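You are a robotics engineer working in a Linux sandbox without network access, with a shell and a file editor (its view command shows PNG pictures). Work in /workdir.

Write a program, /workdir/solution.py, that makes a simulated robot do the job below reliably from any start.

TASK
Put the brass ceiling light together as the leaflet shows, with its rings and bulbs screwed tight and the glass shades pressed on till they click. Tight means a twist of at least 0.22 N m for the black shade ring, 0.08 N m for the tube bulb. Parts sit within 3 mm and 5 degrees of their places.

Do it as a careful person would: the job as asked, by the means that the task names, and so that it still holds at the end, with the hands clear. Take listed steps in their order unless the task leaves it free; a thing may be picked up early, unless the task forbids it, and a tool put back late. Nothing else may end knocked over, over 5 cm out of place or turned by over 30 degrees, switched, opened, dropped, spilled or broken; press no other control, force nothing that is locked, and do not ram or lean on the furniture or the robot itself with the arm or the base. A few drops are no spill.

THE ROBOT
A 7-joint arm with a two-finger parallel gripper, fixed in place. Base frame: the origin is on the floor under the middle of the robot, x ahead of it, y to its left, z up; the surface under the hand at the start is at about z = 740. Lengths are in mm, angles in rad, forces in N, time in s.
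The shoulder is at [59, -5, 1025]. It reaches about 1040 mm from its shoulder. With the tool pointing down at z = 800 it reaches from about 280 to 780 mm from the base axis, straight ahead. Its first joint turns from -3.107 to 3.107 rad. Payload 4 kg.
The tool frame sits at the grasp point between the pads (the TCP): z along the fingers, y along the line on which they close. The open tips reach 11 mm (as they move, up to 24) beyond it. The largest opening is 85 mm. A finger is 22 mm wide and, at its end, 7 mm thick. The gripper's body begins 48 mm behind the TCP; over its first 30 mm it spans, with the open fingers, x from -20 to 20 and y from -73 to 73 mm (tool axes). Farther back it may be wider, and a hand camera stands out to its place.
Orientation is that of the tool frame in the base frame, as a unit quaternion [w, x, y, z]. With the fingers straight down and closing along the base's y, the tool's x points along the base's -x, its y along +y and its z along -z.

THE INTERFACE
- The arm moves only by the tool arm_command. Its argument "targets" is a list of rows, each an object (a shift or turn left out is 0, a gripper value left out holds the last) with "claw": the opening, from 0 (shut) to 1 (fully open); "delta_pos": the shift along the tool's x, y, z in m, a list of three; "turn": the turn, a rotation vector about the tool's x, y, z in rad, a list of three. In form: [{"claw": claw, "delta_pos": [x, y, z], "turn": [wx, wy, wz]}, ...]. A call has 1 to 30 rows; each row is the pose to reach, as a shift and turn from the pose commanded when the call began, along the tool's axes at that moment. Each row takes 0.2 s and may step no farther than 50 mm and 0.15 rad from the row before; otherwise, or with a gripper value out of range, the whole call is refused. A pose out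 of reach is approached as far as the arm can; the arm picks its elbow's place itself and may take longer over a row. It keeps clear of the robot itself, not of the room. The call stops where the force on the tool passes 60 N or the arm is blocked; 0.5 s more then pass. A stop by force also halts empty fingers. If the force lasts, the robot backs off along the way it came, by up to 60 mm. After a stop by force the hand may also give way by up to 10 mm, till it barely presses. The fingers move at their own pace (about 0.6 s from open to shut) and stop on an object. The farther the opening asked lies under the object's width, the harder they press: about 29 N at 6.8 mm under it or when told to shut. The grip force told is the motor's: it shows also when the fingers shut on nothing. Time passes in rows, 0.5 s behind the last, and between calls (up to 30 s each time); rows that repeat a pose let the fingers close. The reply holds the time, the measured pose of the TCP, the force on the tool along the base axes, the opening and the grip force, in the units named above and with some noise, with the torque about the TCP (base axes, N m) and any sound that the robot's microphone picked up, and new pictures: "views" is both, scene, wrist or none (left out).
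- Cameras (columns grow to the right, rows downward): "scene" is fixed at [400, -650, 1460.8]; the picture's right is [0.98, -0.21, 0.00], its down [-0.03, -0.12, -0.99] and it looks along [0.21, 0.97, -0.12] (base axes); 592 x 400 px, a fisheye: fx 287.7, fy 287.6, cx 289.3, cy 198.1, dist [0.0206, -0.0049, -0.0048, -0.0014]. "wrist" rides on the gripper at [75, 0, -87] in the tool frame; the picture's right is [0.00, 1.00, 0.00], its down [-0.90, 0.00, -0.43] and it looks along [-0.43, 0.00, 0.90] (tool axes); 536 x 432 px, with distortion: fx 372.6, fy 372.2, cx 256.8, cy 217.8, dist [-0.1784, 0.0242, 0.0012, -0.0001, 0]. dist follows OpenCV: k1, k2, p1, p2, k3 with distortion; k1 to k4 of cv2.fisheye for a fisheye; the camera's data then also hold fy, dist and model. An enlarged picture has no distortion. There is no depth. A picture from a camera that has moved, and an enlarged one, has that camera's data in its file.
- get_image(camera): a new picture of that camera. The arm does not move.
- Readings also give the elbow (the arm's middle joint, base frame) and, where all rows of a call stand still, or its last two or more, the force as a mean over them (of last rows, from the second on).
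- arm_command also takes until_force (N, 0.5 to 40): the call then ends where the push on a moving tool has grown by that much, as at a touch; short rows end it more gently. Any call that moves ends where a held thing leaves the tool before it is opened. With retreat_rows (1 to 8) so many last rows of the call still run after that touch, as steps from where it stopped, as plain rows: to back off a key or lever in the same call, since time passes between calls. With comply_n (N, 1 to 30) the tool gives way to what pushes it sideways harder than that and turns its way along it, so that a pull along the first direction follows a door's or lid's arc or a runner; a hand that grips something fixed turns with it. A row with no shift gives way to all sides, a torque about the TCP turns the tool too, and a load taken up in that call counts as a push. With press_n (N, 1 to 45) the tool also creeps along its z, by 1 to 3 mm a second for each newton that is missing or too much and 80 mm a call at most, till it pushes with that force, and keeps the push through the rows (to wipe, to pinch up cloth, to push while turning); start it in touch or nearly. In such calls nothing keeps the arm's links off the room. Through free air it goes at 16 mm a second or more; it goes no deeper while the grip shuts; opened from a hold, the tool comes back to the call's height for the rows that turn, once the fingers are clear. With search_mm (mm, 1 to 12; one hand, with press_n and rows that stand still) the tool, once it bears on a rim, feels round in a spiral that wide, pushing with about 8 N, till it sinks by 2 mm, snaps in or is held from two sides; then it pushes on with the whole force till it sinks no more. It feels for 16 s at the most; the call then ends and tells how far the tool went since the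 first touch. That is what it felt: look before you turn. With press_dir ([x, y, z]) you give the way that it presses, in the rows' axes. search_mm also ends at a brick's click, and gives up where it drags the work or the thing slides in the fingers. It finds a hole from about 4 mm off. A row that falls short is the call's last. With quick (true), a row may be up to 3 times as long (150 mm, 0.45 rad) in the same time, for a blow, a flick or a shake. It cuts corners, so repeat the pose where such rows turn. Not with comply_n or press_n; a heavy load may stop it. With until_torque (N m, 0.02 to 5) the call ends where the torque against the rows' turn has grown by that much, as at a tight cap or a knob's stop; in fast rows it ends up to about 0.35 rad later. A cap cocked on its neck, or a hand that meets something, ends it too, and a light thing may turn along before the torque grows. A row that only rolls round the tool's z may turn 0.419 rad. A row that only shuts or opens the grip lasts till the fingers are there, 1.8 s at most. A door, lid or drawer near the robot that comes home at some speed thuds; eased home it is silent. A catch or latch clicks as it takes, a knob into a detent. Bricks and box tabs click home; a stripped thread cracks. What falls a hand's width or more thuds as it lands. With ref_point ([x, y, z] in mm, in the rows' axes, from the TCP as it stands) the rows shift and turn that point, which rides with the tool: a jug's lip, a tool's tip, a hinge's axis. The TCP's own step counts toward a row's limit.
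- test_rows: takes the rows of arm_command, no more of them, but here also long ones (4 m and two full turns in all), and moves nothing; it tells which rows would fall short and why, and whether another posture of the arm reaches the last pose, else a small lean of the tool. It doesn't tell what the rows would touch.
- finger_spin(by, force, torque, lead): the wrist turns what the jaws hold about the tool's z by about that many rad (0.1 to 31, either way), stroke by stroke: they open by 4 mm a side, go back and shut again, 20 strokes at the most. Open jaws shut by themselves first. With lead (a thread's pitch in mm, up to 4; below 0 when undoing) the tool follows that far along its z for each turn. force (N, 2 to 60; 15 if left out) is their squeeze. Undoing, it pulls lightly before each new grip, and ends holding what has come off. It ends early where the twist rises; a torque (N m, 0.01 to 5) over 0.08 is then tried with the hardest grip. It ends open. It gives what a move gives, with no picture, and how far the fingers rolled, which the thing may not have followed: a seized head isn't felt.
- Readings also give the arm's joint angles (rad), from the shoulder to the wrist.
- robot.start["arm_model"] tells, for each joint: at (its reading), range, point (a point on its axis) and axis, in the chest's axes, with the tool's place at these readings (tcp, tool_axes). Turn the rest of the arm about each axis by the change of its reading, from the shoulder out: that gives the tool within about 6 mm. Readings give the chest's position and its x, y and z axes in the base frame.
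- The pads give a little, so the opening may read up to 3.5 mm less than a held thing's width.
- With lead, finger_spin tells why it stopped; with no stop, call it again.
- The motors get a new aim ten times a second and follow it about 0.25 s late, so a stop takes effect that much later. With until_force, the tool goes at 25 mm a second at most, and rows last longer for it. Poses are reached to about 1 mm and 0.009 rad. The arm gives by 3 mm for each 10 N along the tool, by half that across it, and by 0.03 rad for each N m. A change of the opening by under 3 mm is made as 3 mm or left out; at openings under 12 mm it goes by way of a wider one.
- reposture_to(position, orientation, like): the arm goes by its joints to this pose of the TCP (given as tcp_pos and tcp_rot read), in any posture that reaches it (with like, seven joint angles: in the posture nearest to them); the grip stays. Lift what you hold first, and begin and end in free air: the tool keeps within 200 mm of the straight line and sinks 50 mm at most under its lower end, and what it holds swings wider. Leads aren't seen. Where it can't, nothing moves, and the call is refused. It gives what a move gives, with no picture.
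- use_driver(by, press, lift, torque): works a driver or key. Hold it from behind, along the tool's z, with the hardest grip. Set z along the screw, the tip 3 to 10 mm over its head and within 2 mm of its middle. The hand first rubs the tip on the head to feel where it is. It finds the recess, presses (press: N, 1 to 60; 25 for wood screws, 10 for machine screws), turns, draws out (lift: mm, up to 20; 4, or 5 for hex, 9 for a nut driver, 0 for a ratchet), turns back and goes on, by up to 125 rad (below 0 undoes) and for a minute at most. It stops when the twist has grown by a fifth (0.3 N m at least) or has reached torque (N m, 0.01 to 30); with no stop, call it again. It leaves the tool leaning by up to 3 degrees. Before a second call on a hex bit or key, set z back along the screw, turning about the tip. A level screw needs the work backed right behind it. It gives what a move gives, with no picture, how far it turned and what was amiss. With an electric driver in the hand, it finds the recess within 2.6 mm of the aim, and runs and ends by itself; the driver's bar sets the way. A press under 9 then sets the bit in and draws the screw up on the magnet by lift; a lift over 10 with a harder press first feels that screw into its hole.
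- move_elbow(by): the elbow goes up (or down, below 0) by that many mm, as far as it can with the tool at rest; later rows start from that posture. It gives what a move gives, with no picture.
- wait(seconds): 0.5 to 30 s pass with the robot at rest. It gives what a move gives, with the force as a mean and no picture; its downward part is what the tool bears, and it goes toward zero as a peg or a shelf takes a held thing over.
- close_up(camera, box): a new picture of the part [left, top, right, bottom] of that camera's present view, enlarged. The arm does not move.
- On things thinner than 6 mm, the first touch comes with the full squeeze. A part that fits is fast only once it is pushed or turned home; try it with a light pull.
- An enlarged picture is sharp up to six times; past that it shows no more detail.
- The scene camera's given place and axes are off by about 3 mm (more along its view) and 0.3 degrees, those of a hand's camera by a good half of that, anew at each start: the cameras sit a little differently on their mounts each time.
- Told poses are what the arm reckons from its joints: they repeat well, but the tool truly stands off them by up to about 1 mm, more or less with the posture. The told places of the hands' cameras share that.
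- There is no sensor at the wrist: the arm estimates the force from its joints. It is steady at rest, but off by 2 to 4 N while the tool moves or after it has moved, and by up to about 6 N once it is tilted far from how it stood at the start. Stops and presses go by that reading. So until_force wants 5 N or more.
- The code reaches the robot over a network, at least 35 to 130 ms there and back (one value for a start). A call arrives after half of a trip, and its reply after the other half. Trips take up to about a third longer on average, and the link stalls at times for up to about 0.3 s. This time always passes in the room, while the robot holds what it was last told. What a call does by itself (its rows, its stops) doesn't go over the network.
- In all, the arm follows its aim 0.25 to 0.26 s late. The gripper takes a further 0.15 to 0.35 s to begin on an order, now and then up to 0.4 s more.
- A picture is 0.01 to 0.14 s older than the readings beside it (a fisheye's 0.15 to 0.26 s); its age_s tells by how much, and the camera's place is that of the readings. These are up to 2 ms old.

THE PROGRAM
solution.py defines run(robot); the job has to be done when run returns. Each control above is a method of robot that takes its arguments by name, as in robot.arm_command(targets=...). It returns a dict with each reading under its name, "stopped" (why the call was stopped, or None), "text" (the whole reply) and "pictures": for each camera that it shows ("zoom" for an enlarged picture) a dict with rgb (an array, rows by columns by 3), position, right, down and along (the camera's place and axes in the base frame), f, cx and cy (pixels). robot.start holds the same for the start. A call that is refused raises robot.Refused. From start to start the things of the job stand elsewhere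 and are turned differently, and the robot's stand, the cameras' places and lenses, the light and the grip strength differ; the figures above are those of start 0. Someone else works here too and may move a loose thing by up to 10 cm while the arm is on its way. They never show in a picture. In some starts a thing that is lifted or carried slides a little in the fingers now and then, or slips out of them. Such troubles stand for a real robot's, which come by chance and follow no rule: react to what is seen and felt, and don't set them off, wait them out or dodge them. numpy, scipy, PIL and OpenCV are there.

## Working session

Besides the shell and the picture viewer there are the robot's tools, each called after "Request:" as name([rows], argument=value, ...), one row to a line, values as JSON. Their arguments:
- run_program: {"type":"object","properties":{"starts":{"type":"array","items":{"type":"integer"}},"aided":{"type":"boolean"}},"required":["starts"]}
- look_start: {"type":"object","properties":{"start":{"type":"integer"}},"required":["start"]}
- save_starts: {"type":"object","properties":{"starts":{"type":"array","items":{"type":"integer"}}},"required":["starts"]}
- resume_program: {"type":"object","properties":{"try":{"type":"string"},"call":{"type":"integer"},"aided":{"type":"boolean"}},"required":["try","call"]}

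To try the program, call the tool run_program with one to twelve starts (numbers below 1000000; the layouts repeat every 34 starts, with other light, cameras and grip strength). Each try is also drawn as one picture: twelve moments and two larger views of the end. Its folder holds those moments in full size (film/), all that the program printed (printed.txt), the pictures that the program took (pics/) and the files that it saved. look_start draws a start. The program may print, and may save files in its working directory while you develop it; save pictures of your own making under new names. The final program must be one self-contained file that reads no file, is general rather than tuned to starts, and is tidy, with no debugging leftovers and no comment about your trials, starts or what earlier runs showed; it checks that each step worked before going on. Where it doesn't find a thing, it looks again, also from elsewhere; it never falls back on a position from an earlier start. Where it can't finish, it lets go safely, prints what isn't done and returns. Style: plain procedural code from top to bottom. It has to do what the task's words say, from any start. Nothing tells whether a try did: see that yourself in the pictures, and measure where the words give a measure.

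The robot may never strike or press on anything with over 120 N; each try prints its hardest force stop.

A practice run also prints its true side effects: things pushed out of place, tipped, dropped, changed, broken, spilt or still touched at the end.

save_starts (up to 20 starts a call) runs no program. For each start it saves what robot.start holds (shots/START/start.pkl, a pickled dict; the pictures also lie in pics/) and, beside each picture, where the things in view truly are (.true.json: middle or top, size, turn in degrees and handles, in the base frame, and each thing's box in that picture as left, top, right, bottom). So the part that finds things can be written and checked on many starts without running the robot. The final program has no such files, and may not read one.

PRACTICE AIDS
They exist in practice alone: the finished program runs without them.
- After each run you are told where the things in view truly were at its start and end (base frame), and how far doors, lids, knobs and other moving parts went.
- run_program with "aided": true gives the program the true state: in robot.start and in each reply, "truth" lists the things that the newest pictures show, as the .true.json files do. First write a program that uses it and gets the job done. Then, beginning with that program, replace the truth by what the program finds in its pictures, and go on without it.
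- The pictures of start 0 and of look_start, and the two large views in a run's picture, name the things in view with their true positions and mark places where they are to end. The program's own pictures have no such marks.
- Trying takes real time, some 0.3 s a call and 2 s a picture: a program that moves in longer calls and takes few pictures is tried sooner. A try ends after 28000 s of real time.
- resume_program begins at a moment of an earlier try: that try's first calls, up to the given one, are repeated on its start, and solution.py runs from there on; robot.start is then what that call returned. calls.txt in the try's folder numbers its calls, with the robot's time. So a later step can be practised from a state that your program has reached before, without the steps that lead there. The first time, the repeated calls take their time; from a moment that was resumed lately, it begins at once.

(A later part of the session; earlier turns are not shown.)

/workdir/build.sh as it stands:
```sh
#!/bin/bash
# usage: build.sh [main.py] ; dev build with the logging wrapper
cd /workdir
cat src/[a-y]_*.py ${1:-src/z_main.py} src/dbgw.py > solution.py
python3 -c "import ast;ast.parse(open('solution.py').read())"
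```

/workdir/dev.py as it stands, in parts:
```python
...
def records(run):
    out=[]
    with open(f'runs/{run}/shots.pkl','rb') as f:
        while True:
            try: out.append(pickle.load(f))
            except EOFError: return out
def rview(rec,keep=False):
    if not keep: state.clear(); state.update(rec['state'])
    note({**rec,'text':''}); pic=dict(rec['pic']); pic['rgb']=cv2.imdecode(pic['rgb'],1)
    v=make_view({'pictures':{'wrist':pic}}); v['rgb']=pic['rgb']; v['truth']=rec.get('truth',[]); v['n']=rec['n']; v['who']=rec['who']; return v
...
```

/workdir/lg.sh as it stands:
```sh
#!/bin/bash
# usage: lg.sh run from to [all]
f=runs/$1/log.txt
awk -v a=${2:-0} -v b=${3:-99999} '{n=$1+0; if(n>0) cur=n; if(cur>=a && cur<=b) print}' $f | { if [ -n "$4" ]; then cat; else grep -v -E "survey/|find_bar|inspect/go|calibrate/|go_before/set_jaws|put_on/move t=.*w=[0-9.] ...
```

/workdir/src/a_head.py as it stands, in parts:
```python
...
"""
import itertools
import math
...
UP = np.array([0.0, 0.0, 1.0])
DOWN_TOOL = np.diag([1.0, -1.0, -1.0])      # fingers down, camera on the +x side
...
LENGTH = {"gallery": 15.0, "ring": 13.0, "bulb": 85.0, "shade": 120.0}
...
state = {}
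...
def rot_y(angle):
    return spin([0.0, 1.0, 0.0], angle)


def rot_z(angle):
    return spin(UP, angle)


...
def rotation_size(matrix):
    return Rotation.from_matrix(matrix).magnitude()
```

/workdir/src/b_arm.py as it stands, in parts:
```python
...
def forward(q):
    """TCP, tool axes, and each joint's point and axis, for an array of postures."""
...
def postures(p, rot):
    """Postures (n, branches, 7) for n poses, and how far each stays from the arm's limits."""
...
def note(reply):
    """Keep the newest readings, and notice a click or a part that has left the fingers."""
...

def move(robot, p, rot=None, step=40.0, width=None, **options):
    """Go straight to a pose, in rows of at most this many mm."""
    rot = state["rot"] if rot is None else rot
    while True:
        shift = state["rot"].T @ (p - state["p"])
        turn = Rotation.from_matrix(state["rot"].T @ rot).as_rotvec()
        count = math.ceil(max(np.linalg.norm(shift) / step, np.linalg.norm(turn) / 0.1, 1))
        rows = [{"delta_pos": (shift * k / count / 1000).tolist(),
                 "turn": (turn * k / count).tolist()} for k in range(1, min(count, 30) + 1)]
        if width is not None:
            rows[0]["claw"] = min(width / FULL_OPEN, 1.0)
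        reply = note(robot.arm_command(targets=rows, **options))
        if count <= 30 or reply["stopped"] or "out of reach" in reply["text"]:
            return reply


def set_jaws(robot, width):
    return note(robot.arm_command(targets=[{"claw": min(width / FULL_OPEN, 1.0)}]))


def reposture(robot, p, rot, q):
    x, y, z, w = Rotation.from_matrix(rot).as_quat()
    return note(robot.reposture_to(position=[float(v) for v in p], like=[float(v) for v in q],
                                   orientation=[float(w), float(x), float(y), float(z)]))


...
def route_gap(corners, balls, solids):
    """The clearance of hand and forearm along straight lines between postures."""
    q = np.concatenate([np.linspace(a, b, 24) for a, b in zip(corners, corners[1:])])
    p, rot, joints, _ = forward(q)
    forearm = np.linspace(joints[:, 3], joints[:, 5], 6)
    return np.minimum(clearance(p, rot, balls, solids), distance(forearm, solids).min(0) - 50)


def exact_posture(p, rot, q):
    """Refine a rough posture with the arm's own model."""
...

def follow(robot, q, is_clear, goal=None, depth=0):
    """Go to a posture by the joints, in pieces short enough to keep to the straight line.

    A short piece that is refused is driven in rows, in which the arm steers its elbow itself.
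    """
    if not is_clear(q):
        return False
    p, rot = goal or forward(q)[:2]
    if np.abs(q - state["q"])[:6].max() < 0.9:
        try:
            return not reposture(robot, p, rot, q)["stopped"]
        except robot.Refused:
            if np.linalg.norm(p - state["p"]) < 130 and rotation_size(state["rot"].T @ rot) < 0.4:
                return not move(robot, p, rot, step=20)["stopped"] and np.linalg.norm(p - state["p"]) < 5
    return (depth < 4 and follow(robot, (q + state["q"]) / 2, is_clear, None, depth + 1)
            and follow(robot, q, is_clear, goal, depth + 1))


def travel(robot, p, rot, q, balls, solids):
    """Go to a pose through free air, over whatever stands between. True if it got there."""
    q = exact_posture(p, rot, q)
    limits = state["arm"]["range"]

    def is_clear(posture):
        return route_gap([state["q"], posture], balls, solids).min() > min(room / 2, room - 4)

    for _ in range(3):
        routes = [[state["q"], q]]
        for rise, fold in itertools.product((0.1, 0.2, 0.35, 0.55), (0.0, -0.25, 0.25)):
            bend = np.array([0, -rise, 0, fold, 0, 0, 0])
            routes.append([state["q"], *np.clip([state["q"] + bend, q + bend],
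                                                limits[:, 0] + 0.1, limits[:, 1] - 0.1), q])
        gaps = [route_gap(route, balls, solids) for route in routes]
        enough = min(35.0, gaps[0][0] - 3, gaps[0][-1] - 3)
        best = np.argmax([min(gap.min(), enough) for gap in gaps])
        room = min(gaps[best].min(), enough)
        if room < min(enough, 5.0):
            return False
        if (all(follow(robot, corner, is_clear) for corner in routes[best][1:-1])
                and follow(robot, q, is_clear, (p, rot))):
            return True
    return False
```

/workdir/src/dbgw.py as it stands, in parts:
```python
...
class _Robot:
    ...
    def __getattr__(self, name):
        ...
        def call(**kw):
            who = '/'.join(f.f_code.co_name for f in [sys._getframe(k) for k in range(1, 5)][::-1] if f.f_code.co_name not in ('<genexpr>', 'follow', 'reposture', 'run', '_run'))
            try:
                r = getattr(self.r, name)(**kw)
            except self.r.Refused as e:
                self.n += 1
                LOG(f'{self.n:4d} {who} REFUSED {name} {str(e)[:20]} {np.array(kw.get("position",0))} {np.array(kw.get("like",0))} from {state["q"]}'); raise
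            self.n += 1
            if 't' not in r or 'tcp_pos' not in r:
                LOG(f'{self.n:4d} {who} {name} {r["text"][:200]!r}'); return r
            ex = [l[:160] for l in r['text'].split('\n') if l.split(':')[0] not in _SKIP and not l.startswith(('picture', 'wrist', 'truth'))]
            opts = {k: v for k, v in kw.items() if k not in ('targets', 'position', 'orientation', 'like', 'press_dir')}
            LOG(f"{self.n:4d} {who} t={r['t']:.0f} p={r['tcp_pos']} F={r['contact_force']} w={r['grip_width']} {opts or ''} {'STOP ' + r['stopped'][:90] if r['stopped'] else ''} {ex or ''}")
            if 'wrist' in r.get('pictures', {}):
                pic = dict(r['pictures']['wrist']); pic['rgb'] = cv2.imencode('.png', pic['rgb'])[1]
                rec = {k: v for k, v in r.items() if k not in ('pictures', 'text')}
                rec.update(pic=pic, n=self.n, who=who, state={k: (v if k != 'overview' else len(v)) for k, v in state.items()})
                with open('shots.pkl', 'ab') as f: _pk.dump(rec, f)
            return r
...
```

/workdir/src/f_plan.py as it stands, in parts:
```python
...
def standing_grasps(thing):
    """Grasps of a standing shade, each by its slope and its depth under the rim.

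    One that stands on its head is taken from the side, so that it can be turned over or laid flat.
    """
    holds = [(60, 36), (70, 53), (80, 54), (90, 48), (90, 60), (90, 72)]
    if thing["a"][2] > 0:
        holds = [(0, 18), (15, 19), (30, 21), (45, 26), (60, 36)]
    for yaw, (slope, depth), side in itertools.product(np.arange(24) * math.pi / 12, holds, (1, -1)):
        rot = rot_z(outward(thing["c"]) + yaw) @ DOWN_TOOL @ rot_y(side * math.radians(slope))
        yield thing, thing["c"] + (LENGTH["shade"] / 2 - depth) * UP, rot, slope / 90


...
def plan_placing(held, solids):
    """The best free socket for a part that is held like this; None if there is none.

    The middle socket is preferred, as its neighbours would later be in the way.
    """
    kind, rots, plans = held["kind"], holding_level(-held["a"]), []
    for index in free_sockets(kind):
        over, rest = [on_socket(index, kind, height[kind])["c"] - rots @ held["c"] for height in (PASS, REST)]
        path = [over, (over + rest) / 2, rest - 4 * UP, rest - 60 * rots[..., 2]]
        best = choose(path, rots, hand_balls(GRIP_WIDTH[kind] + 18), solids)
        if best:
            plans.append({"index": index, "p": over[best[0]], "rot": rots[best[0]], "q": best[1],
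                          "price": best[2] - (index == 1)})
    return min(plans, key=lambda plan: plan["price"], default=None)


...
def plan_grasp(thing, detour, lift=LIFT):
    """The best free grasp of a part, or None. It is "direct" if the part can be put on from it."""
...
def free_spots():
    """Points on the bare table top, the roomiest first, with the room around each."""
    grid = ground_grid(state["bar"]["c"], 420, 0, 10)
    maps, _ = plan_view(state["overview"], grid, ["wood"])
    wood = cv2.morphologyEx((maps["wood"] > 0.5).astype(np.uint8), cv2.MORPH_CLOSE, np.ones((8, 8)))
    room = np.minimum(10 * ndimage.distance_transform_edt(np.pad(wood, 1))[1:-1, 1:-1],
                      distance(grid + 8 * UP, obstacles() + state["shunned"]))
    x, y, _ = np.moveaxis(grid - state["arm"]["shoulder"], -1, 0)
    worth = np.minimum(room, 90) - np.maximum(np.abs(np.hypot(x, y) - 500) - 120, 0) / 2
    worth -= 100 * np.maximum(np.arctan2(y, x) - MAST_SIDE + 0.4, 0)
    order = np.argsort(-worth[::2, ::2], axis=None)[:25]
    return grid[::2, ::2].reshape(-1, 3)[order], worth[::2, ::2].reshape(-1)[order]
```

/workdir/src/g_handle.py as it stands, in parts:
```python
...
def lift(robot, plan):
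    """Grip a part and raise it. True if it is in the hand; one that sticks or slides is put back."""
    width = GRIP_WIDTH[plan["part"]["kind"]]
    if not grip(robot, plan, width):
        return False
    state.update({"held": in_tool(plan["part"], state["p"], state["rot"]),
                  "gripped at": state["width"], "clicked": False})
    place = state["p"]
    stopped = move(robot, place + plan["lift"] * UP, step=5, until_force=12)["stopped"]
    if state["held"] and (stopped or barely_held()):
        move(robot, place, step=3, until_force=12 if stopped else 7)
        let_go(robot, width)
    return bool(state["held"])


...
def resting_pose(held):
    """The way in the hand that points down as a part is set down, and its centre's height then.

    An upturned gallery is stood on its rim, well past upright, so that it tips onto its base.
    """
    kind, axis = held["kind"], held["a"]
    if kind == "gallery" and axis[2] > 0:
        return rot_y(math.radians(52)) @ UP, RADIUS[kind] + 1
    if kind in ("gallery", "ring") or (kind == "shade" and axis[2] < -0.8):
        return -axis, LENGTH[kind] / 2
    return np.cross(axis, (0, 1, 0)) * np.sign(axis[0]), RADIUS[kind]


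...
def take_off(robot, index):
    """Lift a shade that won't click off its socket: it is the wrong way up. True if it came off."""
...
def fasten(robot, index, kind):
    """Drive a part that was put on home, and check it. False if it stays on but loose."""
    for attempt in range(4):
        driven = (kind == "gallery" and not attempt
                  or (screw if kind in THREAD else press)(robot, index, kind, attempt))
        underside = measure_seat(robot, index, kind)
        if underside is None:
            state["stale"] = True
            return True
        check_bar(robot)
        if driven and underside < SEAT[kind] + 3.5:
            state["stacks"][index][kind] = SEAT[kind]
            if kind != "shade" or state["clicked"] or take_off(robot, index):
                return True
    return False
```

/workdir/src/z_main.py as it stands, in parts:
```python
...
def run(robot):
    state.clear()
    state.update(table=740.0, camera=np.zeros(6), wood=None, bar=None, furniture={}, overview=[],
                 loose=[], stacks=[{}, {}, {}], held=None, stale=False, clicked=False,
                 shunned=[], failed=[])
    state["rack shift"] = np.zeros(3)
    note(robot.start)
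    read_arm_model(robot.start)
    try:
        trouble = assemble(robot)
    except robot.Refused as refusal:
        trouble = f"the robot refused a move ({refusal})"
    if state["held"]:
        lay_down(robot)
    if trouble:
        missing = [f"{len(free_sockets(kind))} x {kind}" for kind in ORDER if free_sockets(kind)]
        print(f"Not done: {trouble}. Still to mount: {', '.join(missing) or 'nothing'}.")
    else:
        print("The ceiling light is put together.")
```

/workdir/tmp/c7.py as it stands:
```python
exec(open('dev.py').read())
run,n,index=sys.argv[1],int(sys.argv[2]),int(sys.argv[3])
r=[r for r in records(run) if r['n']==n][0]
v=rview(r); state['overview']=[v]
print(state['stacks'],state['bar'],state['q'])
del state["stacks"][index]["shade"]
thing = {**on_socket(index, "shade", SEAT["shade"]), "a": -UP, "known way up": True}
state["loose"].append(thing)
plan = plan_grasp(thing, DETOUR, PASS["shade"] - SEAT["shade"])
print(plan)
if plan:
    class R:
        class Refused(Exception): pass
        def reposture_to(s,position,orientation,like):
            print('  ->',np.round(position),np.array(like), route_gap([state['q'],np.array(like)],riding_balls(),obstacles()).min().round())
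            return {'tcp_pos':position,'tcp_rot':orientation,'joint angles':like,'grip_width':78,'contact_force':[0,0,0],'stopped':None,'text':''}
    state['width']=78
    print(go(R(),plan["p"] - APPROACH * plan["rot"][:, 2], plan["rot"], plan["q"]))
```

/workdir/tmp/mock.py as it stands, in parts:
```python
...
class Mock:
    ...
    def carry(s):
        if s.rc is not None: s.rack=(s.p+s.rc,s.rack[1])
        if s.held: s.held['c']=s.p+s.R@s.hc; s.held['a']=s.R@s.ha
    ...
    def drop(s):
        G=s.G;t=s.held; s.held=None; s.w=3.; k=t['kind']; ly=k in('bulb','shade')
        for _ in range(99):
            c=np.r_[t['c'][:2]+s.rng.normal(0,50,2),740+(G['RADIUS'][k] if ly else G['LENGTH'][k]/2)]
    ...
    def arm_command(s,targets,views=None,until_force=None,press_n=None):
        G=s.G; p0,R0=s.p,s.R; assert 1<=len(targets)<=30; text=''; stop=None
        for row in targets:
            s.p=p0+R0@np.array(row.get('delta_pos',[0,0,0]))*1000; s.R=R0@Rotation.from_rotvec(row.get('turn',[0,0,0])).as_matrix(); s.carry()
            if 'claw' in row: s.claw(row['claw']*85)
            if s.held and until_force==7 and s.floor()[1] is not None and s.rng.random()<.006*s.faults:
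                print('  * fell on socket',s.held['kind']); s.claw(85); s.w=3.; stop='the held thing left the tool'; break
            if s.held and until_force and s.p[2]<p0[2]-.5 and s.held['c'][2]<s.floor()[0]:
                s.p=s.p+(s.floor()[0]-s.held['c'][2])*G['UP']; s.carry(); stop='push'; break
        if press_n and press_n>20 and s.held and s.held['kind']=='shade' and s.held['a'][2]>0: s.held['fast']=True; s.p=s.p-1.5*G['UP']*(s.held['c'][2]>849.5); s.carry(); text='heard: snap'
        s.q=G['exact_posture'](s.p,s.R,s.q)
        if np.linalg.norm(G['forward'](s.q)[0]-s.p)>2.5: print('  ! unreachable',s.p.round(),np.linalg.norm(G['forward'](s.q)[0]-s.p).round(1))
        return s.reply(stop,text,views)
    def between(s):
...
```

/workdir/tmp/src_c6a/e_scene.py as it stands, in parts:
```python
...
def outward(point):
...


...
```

```bash
cd /workdir && grep -n "width=" src/*.py | grep -v dbg; cp -r src tmp/src_c6b && python3 - <<'E'
def sub(f,a,b):
    s=open(f).read(); assert s.count(a)==1,(f,a,s.count(a)); open(f,'w').write(s.replace(a,b))
s=open('src/b_arm.py').read()
a=s.index('def move(robot'); b=s.index('def set_jaws')
s=s[:a]+'''def drive(robot, places, rots, **options):
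    """Run through these poses, one in each row."""
    shifts = (places - state["p"]) @ state["rot"] / 1000
    turns = Rotation.from_matrix(state["rot"].T @ rots).as_rotvec()
    rows = [{"delta_pos": shift.tolist(), "turn": turn.tolist()} for shift, turn in zip(shifts, turns)]
    return note(robot.arm_command(targets=rows, **options))


def move(robot, p, rot=None, step=40.0, **options):
    """Go straight to a pose, in rows of at most this many mm."""
    rot = state["rot"] if rot is None else rot
    while True:
        shift, turn = p - state["p"], Rotation.from_matrix(rot @ state["rot"].T).as_rotvec()
        count = math.ceil(max(np.linalg.norm(shift) / step, np.linalg.norm(turn) / 0.1, 1))
        shares = np.arange(1, min(count, 30) + 1)[:, None] / count
        rots = Rotation.from_rotvec(shares * turn).as_matrix() @ state["rot"]
        reply = drive(robot, state["p"] + shares * shift, rots, **options)
        if count <= 30 or reply["stopped"] or "out of reach" in reply["text"]:
            return reply


'''+s[b:]
a=s.index('def follow(robot'); b=s.index('def travel(')
s=s[:a]+'''def sweep(robot, p, rot, q):
    """Drive in rows to a pose, along the line that the joints would take. True if it got there."""
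    places, rots, _, _ = forward(np.linspace(state["q"], q, 11))
    steps = np.linalg.norm(np.diff(places, axis=0), axis=1)
    turns = rotation_size(rots[1:] @ rots[:-1].swapaxes(1, 2))
    count = math.ceil(10 * max(steps.max() / 35, turns.max() / 0.1, 0.1))
    places, rots, _, _ = forward(np.linspace(state["q"], q, count + 1))
    places += np.linspace(state["p"] - places[0], p - places[-1], count + 1)
    rots[-1] = rot
    for first in range(1, count + 1, 24):
        if drive(robot, places[first:first + 24], rots[first:first + 24])["stopped"]:
            return False
        if np.linalg.norm(state["p"] - places[first:first + 24][-1]) > 5:
            return False
    return rotation_size(state["rot"].T @ rot) < 0.04


def follow(robot, q, is_clear, goal=None, depth=0):
    """Go to a posture along the straight line between the joint angles, piece by piece.

    Left to find its own way the arm may swing wide, so it only does that high up, or where the
    wrist is nearly straight, which rows can't steer it through.
    """
    if depth > 4 or not is_clear(q):
        return False
    if np.abs(q - state["q"])[:6].max() > 0.9:
        return (follow(robot, (q + state["q"]) / 2, is_clear, None, depth + 1)
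                and follow(robot, q, is_clear, goal, depth + 1))
    p, rot = goal or forward(q)[:2]
    if min(p[2], state["p"][2]) > state["table"] + 300 or q[5] * state["q"][5] < 0.15:
        with contextlib.suppress(robot.Refused):
            return not reposture(robot, p, rot, q)["stopped"]
    return sweep(robot, p, rot, q)


'''+s[b:]
open('src/b_arm.py','w').write(s)
sub('src/a_head.py','import itertools','import contextlib\nimport itertools')
sub('src/f_plan.py','''    One that stands on its head is taken from the side, so that it can be turned over or laid flat.
    """
    holds = [(60, 36), (70, 53), (80, 54), (90, 48), (90, 60), (90, 72)]
    if thing["a"][2] > 0:
        holds = [(0, 18), (15, 19), (30, 21), (45, 26), (60, 36)]
    for yaw, (slope, depth), side in itertools.product(np.arange(24) * math.pi / 12, holds, (1, -1)):
        rot = rot_z(outward(thing["c"]) + yaw) @ DOWN_TOOL @ rot_y(side * math.radians(slope))
        yield thing, thing["c"] + (LENGTH["shade"] / 2 - depth) * UP, rot, slope / 90
''','''    One that stands on its head is best taken from the side, so that it can be turned over or laid flat.
    """
    holds = [(0, 18), (15, 19), (30, 21), (45, 26), (60, 36)]
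    if thing["a"][2] < 0:
        holds += [(70, 53), (80, 54), (90, 48), (90, 60), (90, 72)]
    for yaw, (slope, depth), side in itertools.product(np.arange(24) * math.pi / 12, holds, (1, -1)):
        rot = rot_z(outward(thing["c"]) + yaw) @ DOWN_TOOL @ rot_y(side * math.radians(slope))
        cost = slope / 90 + 4 * (thing["a"][2] < 0 and slope < 45)
        yield thing, thing["c"] + (LENGTH["shade"] / 2 - depth) * UP, rot, cost
''')
sub('src/g_handle.py','''    if kind in ("gallery", "ring") or (kind == "shade" and axis[2] < -0.8):
        return -axis, LENGTH[kind] / 2''','''    if kind in ("gallery", "ring") or (kind == "shade" and abs(axis[2]) > 0.8):
        return axis * np.sign(axis[2]), LENGTH[kind] / 2''')
sub('src/g_handle.py','''"gripped at": state["width"], "clicked": False})''','''"gripped at": state["width"], "clicked": None})''')
sub('src/g_handle.py','''            if kind != "shade" or state["clicked"] or take_off(robot, index):
                return True''','''            if kind != "shade" or state["clicked"]:
                return True
            if state["clicked"] is None and take_off(robot, index):     # False: it clicked, but popped out
                return True''')
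sub('src/z_main.py','clicked=False','clicked=None')
sub('src/dbgw.py',"""w={r['grip_width']} {opts""","""w={r['grip_width']} {'' if name != 'reposture_to' else 'R' if np.abs(np.array(r['joint angles']) - kw['like']).max() < 0.5 else 'OTHER POSTURE ' + str(np.array(r['joint angles'])) + str(np.array(kw['like']))} {opts""")
sub('src/dbgw.py',"range(1, 5)][::-1] if f.f_code.co_name not in ('<genexpr>', 'follow', 'reposture', 'run', '_run')","range(1, 6) if depth > k][::-1] if f.f_code.co_name not in ('<genexpr>', 'follow', 'reposture', 'run', '_run', 'drive', '<module>')")
sub('src/dbgw.py',"            who = ","            import traceback; depth = len(traceback.extract_stack())\n            who = ")
E
python3 tmp/c7.py 030_start369 581 1 2>&1 | head -8
```

```text
src/b_arm.py:139:def move(robot, p, rot=None, step=40.0, width=None, **options):
[{'gallery': 40.0, 'ring': 55.0, 'bulb': 58.5, 'shade': 48.5}, {'gallery': 40.0, 'ring': 55.0, 'bulb': 58.5, 'shade': np.float64(44.69200000000001)}, {'gallery': 40.0, 'ring': 55.0, 'bulb': 58.5, 'shade': 48.5}] {'c': array([513.21,  47.03, 739.71]), 'yaw': 1.5781868029853723} [ 0.1   0.16 -0.02  1.66  0.01  1.15  0.51]
{'thing': {'kind': 'shade', 'c': array([513.21,  47.03, 848.21]), 'a': array([-0., -0., -1.]), 'known way up': True}, 'part': {'kind': 'shade', 'c': array([513.21,  47.03, 848.21]), 'a': array([-0., -0., -1.]), 'known way up': True}, 'p': array([513.21,  47.03, 882.21]), 'rot': array([[ 0.45,  0.78,  0.45],
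       [ 0.55, -0.63,  0.55],
       [ 0.71,  0.  , -0.71]]), 'q': array([-0.58,  0.33, -0.  ,  2.17, -1.09,  0.92,  2.29]), 'opening': 78.0, 'lift': 116.5, 'price': np.float64(6.943011914831846), 'direct': False}
Traceback (most recent call last):
  File "/workdir/tmp/c7.py", line 18, in <module>
    print(go(R(),plan["p"] - APPROACH * plan["rot"][:, 2], plan["rot"], plan["q"]))
          ~~^^^^^^^^^^^^^^^^^^^^^^^^^^^^^^^^^^^^^^^^^^^^^^^^^^^^^^^^^^^^^^^^^^^^^^
```

```bash
cd /workdir && W=150 ./lg.sh 030_start369 512 524 all; python3 - <<'E'
exec(open('dev.py').read())
for r in records('030_start369'):
    if r['n'] in (489,505,519,520,521,549):
        v=rview(r); state['overview']=[v]
        for t in state['loose']:
            print(r['n'],r['who'],t['kind'],t['c'],t['a'],t.get('laid'))
            for d in (5,10,20):
                p=plan_grasp(t,d); print('   ',d,p and (round(p['price'],1),p['direct'],round(math.degrees(math.acos(-p['rot'][:,2]@p['part']['a'])))))
E
```

```text
 512 lay_down/inspect/look t=1670 p=[466.8, -241.3, 1068.7] F=[3.5, -1.8, -0.3] w=56.9 
 513 go/travel t=1679 p=[607.8, -191.5, 852.2] F=[0.6, -0.9, -1.2] w=56.9 
 514 lay_down/move t=1684 p=[608.4, -190.8, 772.7] F=[0.6, -2.0, 2.8] w=56.9 uf7 TOUCH r23
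 515 lay_down/let_go/set_jaws t=1686 p=[608.4, -190.9, 772.7] F=[1.3, -2.8, 2.9] w=75.1 
 516 lay_down/let_go/move t=1687 p=[608.2, -190.6, 833.1] F=[1.3, -0.8, 0.5] w=74.9 
 517 survey/set_jaws t=1688 p=[608.3, -190.8, 831.8] F=[1.5, -1.2, 0.7] w=84.7 
 518 go/travel t=1690 p=[605.7, 55.7, 1178.9] F=[3.9, 0.2, 1.1] w=84.7 
 519 survey/find_bar/inspect/look t=1691 p=[605.8, 55.4, 1178.7] F=[3.8, 0.2, 1.1] w=84.7 
 520 go/travel t=1695 p=[499.4, 46.8, 1129.9] F=[2.3, 0.4, 1.4] w=85.2 
 521 survey/find_bar/inspect/look t=1695 p=[499.7, 46.8, 1129.6] F=[2.3, 0.4, 1.3] w=84.7 
 522 go/travel t=1699 p=[404.3, -178.3, 1109.5] F=[2.5, -0.7, 1.4] w=84.7 
 523 survey/inspect/look t=1700 p=[404.7, -178.9, 1109.1] F=[2.6, -1.4, -0.2] w=84.7 
 524 go/travel t=1702 p=[440.4, 41.0, 1109.1] F=[2.8, -2.6, 1.7] w=84.7 
489 mount_three/take_part/pick/look shade [317.83 -12.36 768.71] [-0.98  0.19  0.  ] None
    5 (np.float64(6.5), False, 80)
    10 (np.float64(7.2), np.True_, 80)
    20 (np.float64(7.2), np.True_, 80)
505 mount_three/take_part/pick/look shade [ 472.91 -212.96  768.71] [-0.98  0.17 -0.  ] True
    5 (np.float64(6.3), False, 80)
    10 (np.float64(6.7), np.True_, 90)
    20 (np.float64(6.7), np.True_, 90)
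519 survey/find_bar/inspect/look shade [ 612.91 -192.96  768.71] [-0.94  0.34  0.  ] True
    5 (np.float64(6.2), False, 70)
    10 (np.float64(6.5), np.True_, 90)
    20 (np.float64(6.5), np.True_, 90)
521 survey/find_bar/inspect/look shade [ 612.91 -192.96  768.71] [-0.94  0.34  0.  ] True
    5 (np.float64(6.2), False, 70)
    10 (np.float64(6.5), np.True_, 90)
    20 (np.float64(6.5), np.True_, 90)
549 mount_three/take_part/pick/look shade [ 608.95 -201.    768.71] [-0.94  0.35  0.  ] None
    5 (np.float64(6.0), np.True_, 50)
    10 (np.float64(6.0), np.True_, 50)
    20 (np.float64(6.0), np.True_, 50)
```

```bash
cd /workdir && python3 - <<'E'
def sub(f,a,b):
    s=open(f).read(); assert s.count(a)==1,(f,a,s.count(a)); open(f,'w').write(s.replace(a,b))
sub('src/f_plan.py','best[2] - (index == 1)','best[2] - 2 * (index == 1)')
sub('src/f_plan.py','np.abs(np.hypot(x, y) - 500) - 120, 0) / 2','np.abs(np.hypot(x, y) - 550) - 70, 0) / 3')
sub('tmp/mock.py',"""            s.p=p0+R0@np.array(row.get('delta_pos',[0,0,0]))*1000; s.R=R0@Rotation.from_rotvec(row.get('turn',[0,0,0])).as_matrix(); s.carry()
""","""            pp,RR=s.p,s.R
            s.p=p0+R0@np.array(row.get('delta_pos',[0,0,0]))*1000; s.R=R0@Rotation.from_rotvec(row.get('turn',[0,0,0])).as_matrix(); s.carry()
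            st,tu=np.linalg.norm(s.p-pp),G['rotation_size'](RR.T@s.R); assert st<50 and tu<.15,(st,tu)
            if st>10 or tu>.03: s.q=G['exact_posture'](s.p,s.R,s.q)
            if s.held and not until_force and not press_n and st>10 and s.rng.random()<.002*s.faults: s.drop(); stop='the held thing left the tool'; break
""")
E
./build.sh && (python3 tmp/mock.py 0 29 31 2>&1 | tail -8 & python3 tmp/mock.py 1 4 20 2>&1 | tail -18; wait); grep -c sweep tmp/m29/log.txt; grep -c " R " tmp/m29/log.txt
```

```text
  * slid shade 57.0
  * fell on socket shade
The ceiling light is put together.
4 on 12 fast 9 calls 401 surveys 2 87 s
  * dropped ring [457. 137. 746.]
  * fell on socket bulb
  * slid shade 54.0
The ceiling light is put together.
20 on 12 fast 9 calls 527 surveys 4 140 s
The ceiling light is put together.
29 on 12 fast 9 calls 361 surveys 2 78 s
  ! unreachable [ 70. 616. 861.] 8.7
  ! unreachable [-16. 676. 867.] 5.0
  ! unreachable [-16. 676. 867.] 2.8
  ! unreachable [ -1. 706. 773.] 3.3
The ceiling light is put together.
31 on 12 fast 9 calls 830 surveys 8 305 s
118
21
```

```bash
cd /workdir && grep -B4 "survey/set_jaws" tmp/m31/log.txt | cut -c1-150 | tail -42; grep -B6 "survey/set_jaws" tmp/m29/log.txt | cut -c1-150 | tail -8
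```

```text
--
 111 sweep t=222 p=[502.1, 615.7, 860.8] F=[0, 0, 0] w=70.0    ['']
 112 sweep t=224 p=[499.5, 612.6, 842.6] F=[0, 0, 0] w=70.0    ['']
 113 sweep t=226 p=[498.6, 610.5, 833.1] F=[0, 0, 0] w=70.0    ['']
 114 sweep t=228 p=[498.6, 609.2, 828.2] F=[0, 0, 0] w=70.0    ['']
 115 assemble/mount_three/survey/set_jaws t=230 p=[498.6, 609.2, 828.2] F=[0, 0, 0] w=85.0    ['']
--
 286 go/travel/sweep t=572 p=[432.8, 303.9, 847.4] F=[0, 0, 0] w=25.0    ['']
 287 assemble/mount_three/lay_down/move t=574 p=[432.8, 303.8, 767.4] F=[0, 0, 0] w=25.0  {'until_force': 7} STOP push ['']
 288 assemble/mount_three/lay_down/let_go/set_jaws t=576 p=[432.8, 303.8, 767.4] F=[0, 0, 0] w=43.0    ['']
 289 mount_three/lay_down/let_go/move t=578 p=[423.0, 300.2, 826.5] F=[0, 0, 0] w=43.0    ['']
 290 assemble/mount_three/survey/set_jaws t=580 p=[423.0, 300.2, 826.5] F=[0, 0, 0] w=85.0    ['']
--
 343 go/travel/sweep t=686 p=[574.1, 301.6, 847.4] F=[0, 0, 0] w=25.0    ['']
 344 assemble/mount_three/lay_down/move t=688 p=[574.1, 301.7, 767.4] F=[0, 0, 0] w=25.0  {'until_force': 7} STOP push ['']
 345 assemble/mount_three/lay_down/let_go/set_jaws t=690 p=[574.1, 301.7, 767.4] F=[0, 0, 0] w=43.0    ['']
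 346 mount_three/lay_down/let_go/move t=692 p=[565.1, 296.5, 826.5] F=[0, 0, 0] w=43.0    ['']
 347 assemble/mount_three/survey/set_jaws t=694 p=[565.1, 296.5, 826.5] F=[0, 0, 0] w=85.0    ['']
--
 402 go/travel/sweep t=804 p=[590.4, 283.0, 848.2] F=[0, 0, 0] w=25.0    ['']
 403 assemble/mount_three/lay_down/move t=806 p=[590.5, 283.0, 768.2] F=[0, 0, 0] w=25.0  {'until_force': 7} STOP push ['']
 404 assemble/mount_three/lay_down/let_go/set_jaws t=808 p=[590.5, 283.0, 768.2] F=[0, 0, 0] w=43.0    ['']
 405 mount_three/lay_down/let_go/move t=810 p=[571.2, 276.0, 824.6] F=[0, 0, 0] w=43.0    ['']
 406 assemble/mount_three/survey/set_jaws t=812 p=[571.2, 276.0, 824.6] F=[0, 0, 0] w=85.0    ['']
--
 461 sweep t=922 p=[489.4, 273.3, 833.6] F=[0, 0, 0] w=45.0    ['']
 462 sweep t=924 p=[489.3, 273.7, 833.4] F=[0, 0, 0] w=45.0    ['']
 463 sweep t=926 p=[489.6, 274.0, 833.1] F=[0, 0, 0] w=45.0    ['']
 464 sweep t=928 p=[489.9, 274.0, 832.9] F=[0, 0, 0] w=45.0    ['']
 465 assemble/mount_three/survey/set_jaws t=930 p=[489.9, 274.0, 832.9] F=[0, 0, 0] w=85.0    ['']
--
 562 mount_three/fasten/measure_seat/inspect/look t=1124 p=[402.8, 462.7, 1011.4] F=[0, 0, 0] w=49.0  {'views': 'wrist'}  ['']
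seat bulb 58.8 0.55 0.89
 563 go/travel/sweep t=1126 p=[332.7, 505.3, 1049.6] F=[0, 0, 0] w=49.0    ['']
 564 mount_three/fasten/check_bar/inspect/look t=1128 p=[332.7, 505.3, 1049.6] F=[0, 0, 0] w=49.0  {'views': 'wrist'}  ['']
 565 assemble/mount_three/survey/set_jaws t=1130 p=[332.7, 505.3, 1049.6] F=[0, 0, 0] w=85.0    ['']
--
 588 assemble/mount_three/survey/inspect/look t=1176 p=[404.0, 618.3, 1101.1] F=[0, 0, 0] w=85.0  {'views': 'wrist'}  ['']
 589 go/travel t=1178 p=[257.3, 660.8, 1064.0] F=[0, 0, 0] w=85.0 R   ['']
 590 go/travel t=1180 p=[52.2, 675.4, 1081.5] F=[0, 0, 0] w=85.0 R   ['']
 591 assemble/mount_three/survey/inspect/look t=1182 p=[52.2, 675.4, 1081.5] F=[0, 0, 0] w=85.0  {'views': 'wrist'}  ['']
 592 assemble/mount_three/survey/set_jaws t=1184 p=[52.2, 675.4, 1081.5] F=[0, 0, 0] w=85.0    ['']
   1 assemble/move t=2 p=[300.8, 347.8, 1100.0] F=[0, 0, 0] w=85.0    ['']
   2 assemble/survey/set_jaws t=4 p=[300.8, 347.8, 1100.0] F=[0, 0, 0] w=85.0    ['']
```

```bash
cd /workdir && sed -n '/^  8[5-9] /,/^ 115 /p' tmp/m31/log.txt | cut -c1-130 | head -40; sed -n '/^ 27[0-9] /,/^ 287 /p' tmp/m31/log.txt | cut -c1-130
```

```text
  85 go/travel/sweep t=170 p=[381.0, 347.2, 861.9] F=[0, 0, 0] w=78.0    ['']
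  86 pick/lift/grip/move t=172 p=[380.9, 347.2, 761.8] F=[0, 0, 0] w=78.0  {'until_force': 8}  ['']
  87 take_part/pick/lift/grip/set_jaws t=174 p=[380.9, 347.2, 761.8] F=[0, 0, 0] w=56.3    ['']
  88 take_part/pick/lift/move t=176 p=[380.9, 347.2, 841.8] F=[0, 0, 0] w=56.3  {'until_force': 12}  ['']
  89 travel/sweep t=178 p=[396.0, 353.2, 885.3] F=[0, 0, 0] w=56.3    ['']
  90 travel/sweep t=180 p=[255.2, 574.5, 921.3] F=[0, 0, 0] w=56.3    ['']
  91 go/travel/sweep t=182 p=[251.0, 561.8, 861.3] F=[0, 0, 0] w=56.3    ['']
  92 assemble/mount_three/put_on/move t=184 p=[250.9, 561.8, 861.3] F=[0, 0, 0] w=56.3    ['']
  93 assemble/mount_three/put_on/move t=186 p=[251.0, 561.8, 801.8] F=[0, 0, 0] w=56.3  {'until_force': 7} STOP push ['']
underside gallery 40.5 (0, 0)
  94 assemble/mount_three/put_on/let_go/set_jaws t=188 p=[251.0, 561.8, 801.8] F=[0, 0, 0] w=74.3    ['']
  95 mount_three/put_on/let_go/move t=190 p=[251.0, 561.8, 861.8] F=[0, 0, 0] w=74.3    ['']
  96 travel/sweep t=192 p=[259.5, 572.3, 918.0] F=[0, 0, 0] w=74.3    ['']
  97 travel/sweep t=194 p=[257.6, 581.1, 998.3] F=[0, 0, 0] w=74.3    ['']
  98 go/travel/sweep t=196 p=[255.6, 575.8, 937.2] F=[0, 0, 0] w=74.3    ['']
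  99 mount_three/fasten/measure_seat/inspect/look t=198 p=[255.6, 575.8, 937.2] F=[0, 0, 0] w=74.3  {'views': 'wrist'}  ['']
seat gallery 36.8 0.51 -0.22
 100 go/travel/sweep t=200 p=[351.2, 542.6, 1058.3] F=[0, 0, 0] w=74.3    ['']
 101 mount_three/fasten/check_bar/inspect/look t=202 p=[351.2, 542.6, 1058.3] F=[0, 0, 0] w=74.3  {'views': 'wrist'}  ['']
 102 mount_three/take_part/pick/go_before/set_jaws t=204 p=[351.2, 542.6, 1058.3] F=[0, 0, 0] w=70.0    ['']
 103 travel/sweep t=206 p=[394.2, 608.1, 935.3] F=[0, 0, 0] w=70.0    ['']
 104 sweep t=208 p=[430.9, 622.4, 863.5] F=[0, 0, 0] w=70.0    ['']
 105 travel/sweep t=210 p=[442.8, 628.1, 924.5] F=[0, 0, 0] w=70.0    ['']
 106 sweep t=212 p=[466.1, 628.2, 881.9] F=[0, 0, 0] w=70.0    ['']
 107 sweep t=214 p=[479.7, 623.3, 854.8] F=[0, 0, 0] w=70.0    ['']
 108 sweep t=216 p=[487.8, 617.9, 839.4] F=[0, 0, 0] w=70.0    ['']
 109 sweep t=218 p=[492.7, 613.9, 831.2] F=[0, 0, 0] w=70.0    ['']
 110 travel/sweep t=220 p=[507.7, 620.0, 895.4] F=[0, 0, 0] w=70.0    ['']
 111 sweep t=222 p=[502.1, 615.7, 860.8] F=[0, 0, 0] w=70.0    ['']
 112 sweep t=224 p=[499.5, 612.6, 842.6] F=[0, 0, 0] w=70.0    ['']
 113 sweep t=226 p=[498.6, 610.5, 833.1] F=[0, 0, 0] w=70.0    ['']
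 114 sweep t=228 p=[498.6, 609.2, 828.2] F=[0, 0, 0] w=70.0    ['']
 115 assemble/mount_three/survey/set_jaws t=230 p=[498.6, 609.2, 828.2] F=[0, 0, 0] w=85.0    ['']
 270 sweep t=540 p=[301.1, 541.7, 909.4] F=[0, 0, 0] w=25.0    ['']
 271 travel/sweep t=542 p=[310.8, 543.4, 943.1] F=[0, 0, 0] w=25.0    ['']
 272 sweep t=544 p=[308.7, 544.0, 917.7] F=[0, 0, 0] w=25.0    ['']
 273 sweep t=546 p=[307.3, 543.0, 899.8] F=[0, 0, 0] w=25.0    ['']
 274 sweep t=548 p=[307.1, 541.6, 888.4] F=[0, 0, 0] w=25.0    ['']
 275 sweep t=550 p=[307.2, 540.2, 881.6] F=[0, 0, 0] w=25.0    ['']
 276 travel/sweep t=552 p=[319.7, 542.1, 914.8] F=[0, 0, 0] w=25.0    ['']
 277 sweep t=554 p=[312.6, 541.0, 898.1] F=[0, 0, 0] w=25.0    ['']
 278 sweep t=556 p=[309.6, 540.1, 887.8] F=[0, 0, 0] w=25.0    ['']
 279 sweep t=558 p=[308.6, 539.3, 881.7] F=[0, 0, 0] w=25.0    ['']
 280 sweep t=560 p=[308.3, 538.7, 878.2] F=[0, 0, 0] w=25.0    ['']
 281 travel/sweep t=562 p=[321.1, 540.6, 911.4] F=[0, 0, 0] w=25.0    ['']
 282 sweep t=564 p=[344.3, 443.0, 922.1] F=[0, 0, 0] w=25.0    ['']
 283 sweep t=566 p=[408.8, 302.0, 1115.6] F=[0, 0, 0] w=25.0    ['']
 284 inspect/go/travel t=568 p=[413.9, 306.4, 1069.1] F=[0, 0, 0] w=25.0 R   ['']
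 285 assemble/mount_three/lay_down/inspect/look t=570 p=[413.9, 306.4, 1069.1] F=[0, 0, 0] w=25.0  {'views': 'wrist'}  ['']
 286 go/travel/sweep t=572 p=[432.8, 303.9, 847.4] F=[0, 0, 0] w=25.0    ['']
 287 assemble/mount_three/lay_down/move t=574 p=[432.8, 303.8, 767.4] F=[0, 0, 0] w=25.0  {'until_force': 7} STOP push ['']
```

```bash
cd /workdir && python3 - <<'E'
s=open('src/b_arm.py').read()
a=s.index('def sweep(robot')
s=s[:a]+'''def sweep(robot, start, end, p, rot):
    """Drive in rows to a pose, along the path that lies between two postures. True if it got there."""
    places, rots, _, _ = forward(np.linspace(start, end, 11))
    steps = np.linalg.norm(np.diff(places, axis=0), axis=1)
    turns = rotation_size(rots[1:] @ rots[:-1].swapaxes(1, 2))
    count = math.ceil(10 * max(steps.max() / 35, turns.max() / 0.09, 0.1))
    places, rots, _, _ = forward(np.linspace(start, end, count + 1))
    places += np.linspace(state["p"] - places[0], p - places[-1], count + 1)
    rots[-1] = rot
    for rows in np.array_split(np.arange(1, count + 1), math.ceil(count / 28)):
        if (drive(robot, places[rows], rots[rows])["stopped"]
                or np.linalg.norm(state["p"] - places[rows[-1]]) > 5
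                or rotation_size(state["rot"].T @ rots[rows[-1]]) > 0.04):
            return False
    return True


def follow(robot, route, p, rot, is_clear, floor):
    """Go along a route of postures to the pose at its end. True if it got there.

    Left to find its own way the arm may swing wide, so it only does that above the floor, or
    where the wrist is nearly straight, which rows can't steer it through.
    """
    stops = np.vstack([route[0]] + [np.linspace(a, b, 2 + int(np.abs(b - a)[:6].max() / 0.9))[1:]
                                    for a, b in zip(route, route[1:])])
    places, rots, _, _ = forward(stops)
    places[-1], rots[-1] = p, rot
    for start, end, place, axes in zip(stops, stops[1:], places[1:], rots[1:]):
        if (min(place[2], state["p"][2]) > floor or end[5] * state["q"][5] < 0.15) and is_clear(end):
            with contextlib.suppress(robot.Refused):
                if reposture(robot, place, axes, end)["stopped"]:
                    return False
                continue
        if not sweep(robot, start, end, place, axes):
            return False
    return True


def travel(robot, p, rot, q, balls, solids):
    """Go to a pose through free air, over whatever stands between. True if it got there."""
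    q = exact_posture(p, rot, q)
    limits = state["arm"]["range"]

    def is_clear(posture):
        return route_gap([state["q"], posture], balls, solids).min() > min(room / 2, room - 4)

    for floor in (300, 300, 0, 0):
        routes = [[state["q"], q]]
        for rise, fold in itertools.product((0.1, 0.2, 0.35, 0.55), (0.0, -0.25, 0.25)):
            bend = np.array([0, -rise, 0, fold, 0, 0, 0])
            routes.append([state["q"], *np.clip([state["q"] + bend, q + bend],
                                                limits[:, 0] + 0.1, limits[:, 1] - 0.1), q])
        gaps = [route_gap(route, balls, solids) for route in routes]
        enough = min(35.0, gaps[0][0] - 3, gaps[0][-1] - 3)
        best = np.argmax([min(gap.min(), enough) for gap in gaps])
        room = min(gaps[best].min(), enough)
        if room < min(enough, 5.0):
            return False
        if follow(robot, routes[best], p, rot, is_clear, state["table"] + floor):
            return True
    return False

'''
open('src/b_arm.py','w').write(s)
s=open('tmp/mock.py').read()
s=s.replace("G['exact_posture'](s.p,s.R,s.q)","s.ik()").replace("    rc=None\n","""    rc=None
    def ik(s):
        r=s.G['state']['arm']['range']; k=r[0,1]; r[0,1]=1.85; q=s.G['exact_posture'](s.p,s.R,s.q); r[0,1]=k; return q
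""")
open('tmp/mock.py','w').write(s)
E
./build.sh && (python3 tmp/mock.py 0 31 28 2>&1 | tail -8 & python3 tmp/mock.py 0 29 7 4 2>&1 | tail -18; wait)
```

```text
  ! unreachable [-16. 676. 867.] 3.0
The ceiling light is put together.
31 on 12 fast 9 calls 537 surveys 4 176 s
The ceiling light is put together.
28 on 12 fast 9 calls 416 surveys 1 78 s
The ceiling light is put together.
29 on 12 fast 9 calls 360 surveys 2 79 s
  rack gripped
The ceiling light is put together.
7 on 12 fast 9 calls 540 surveys 4 196 s
The ceiling light is put together.
4 on 12 fast 9 calls 366 surveys 1 64 s
```

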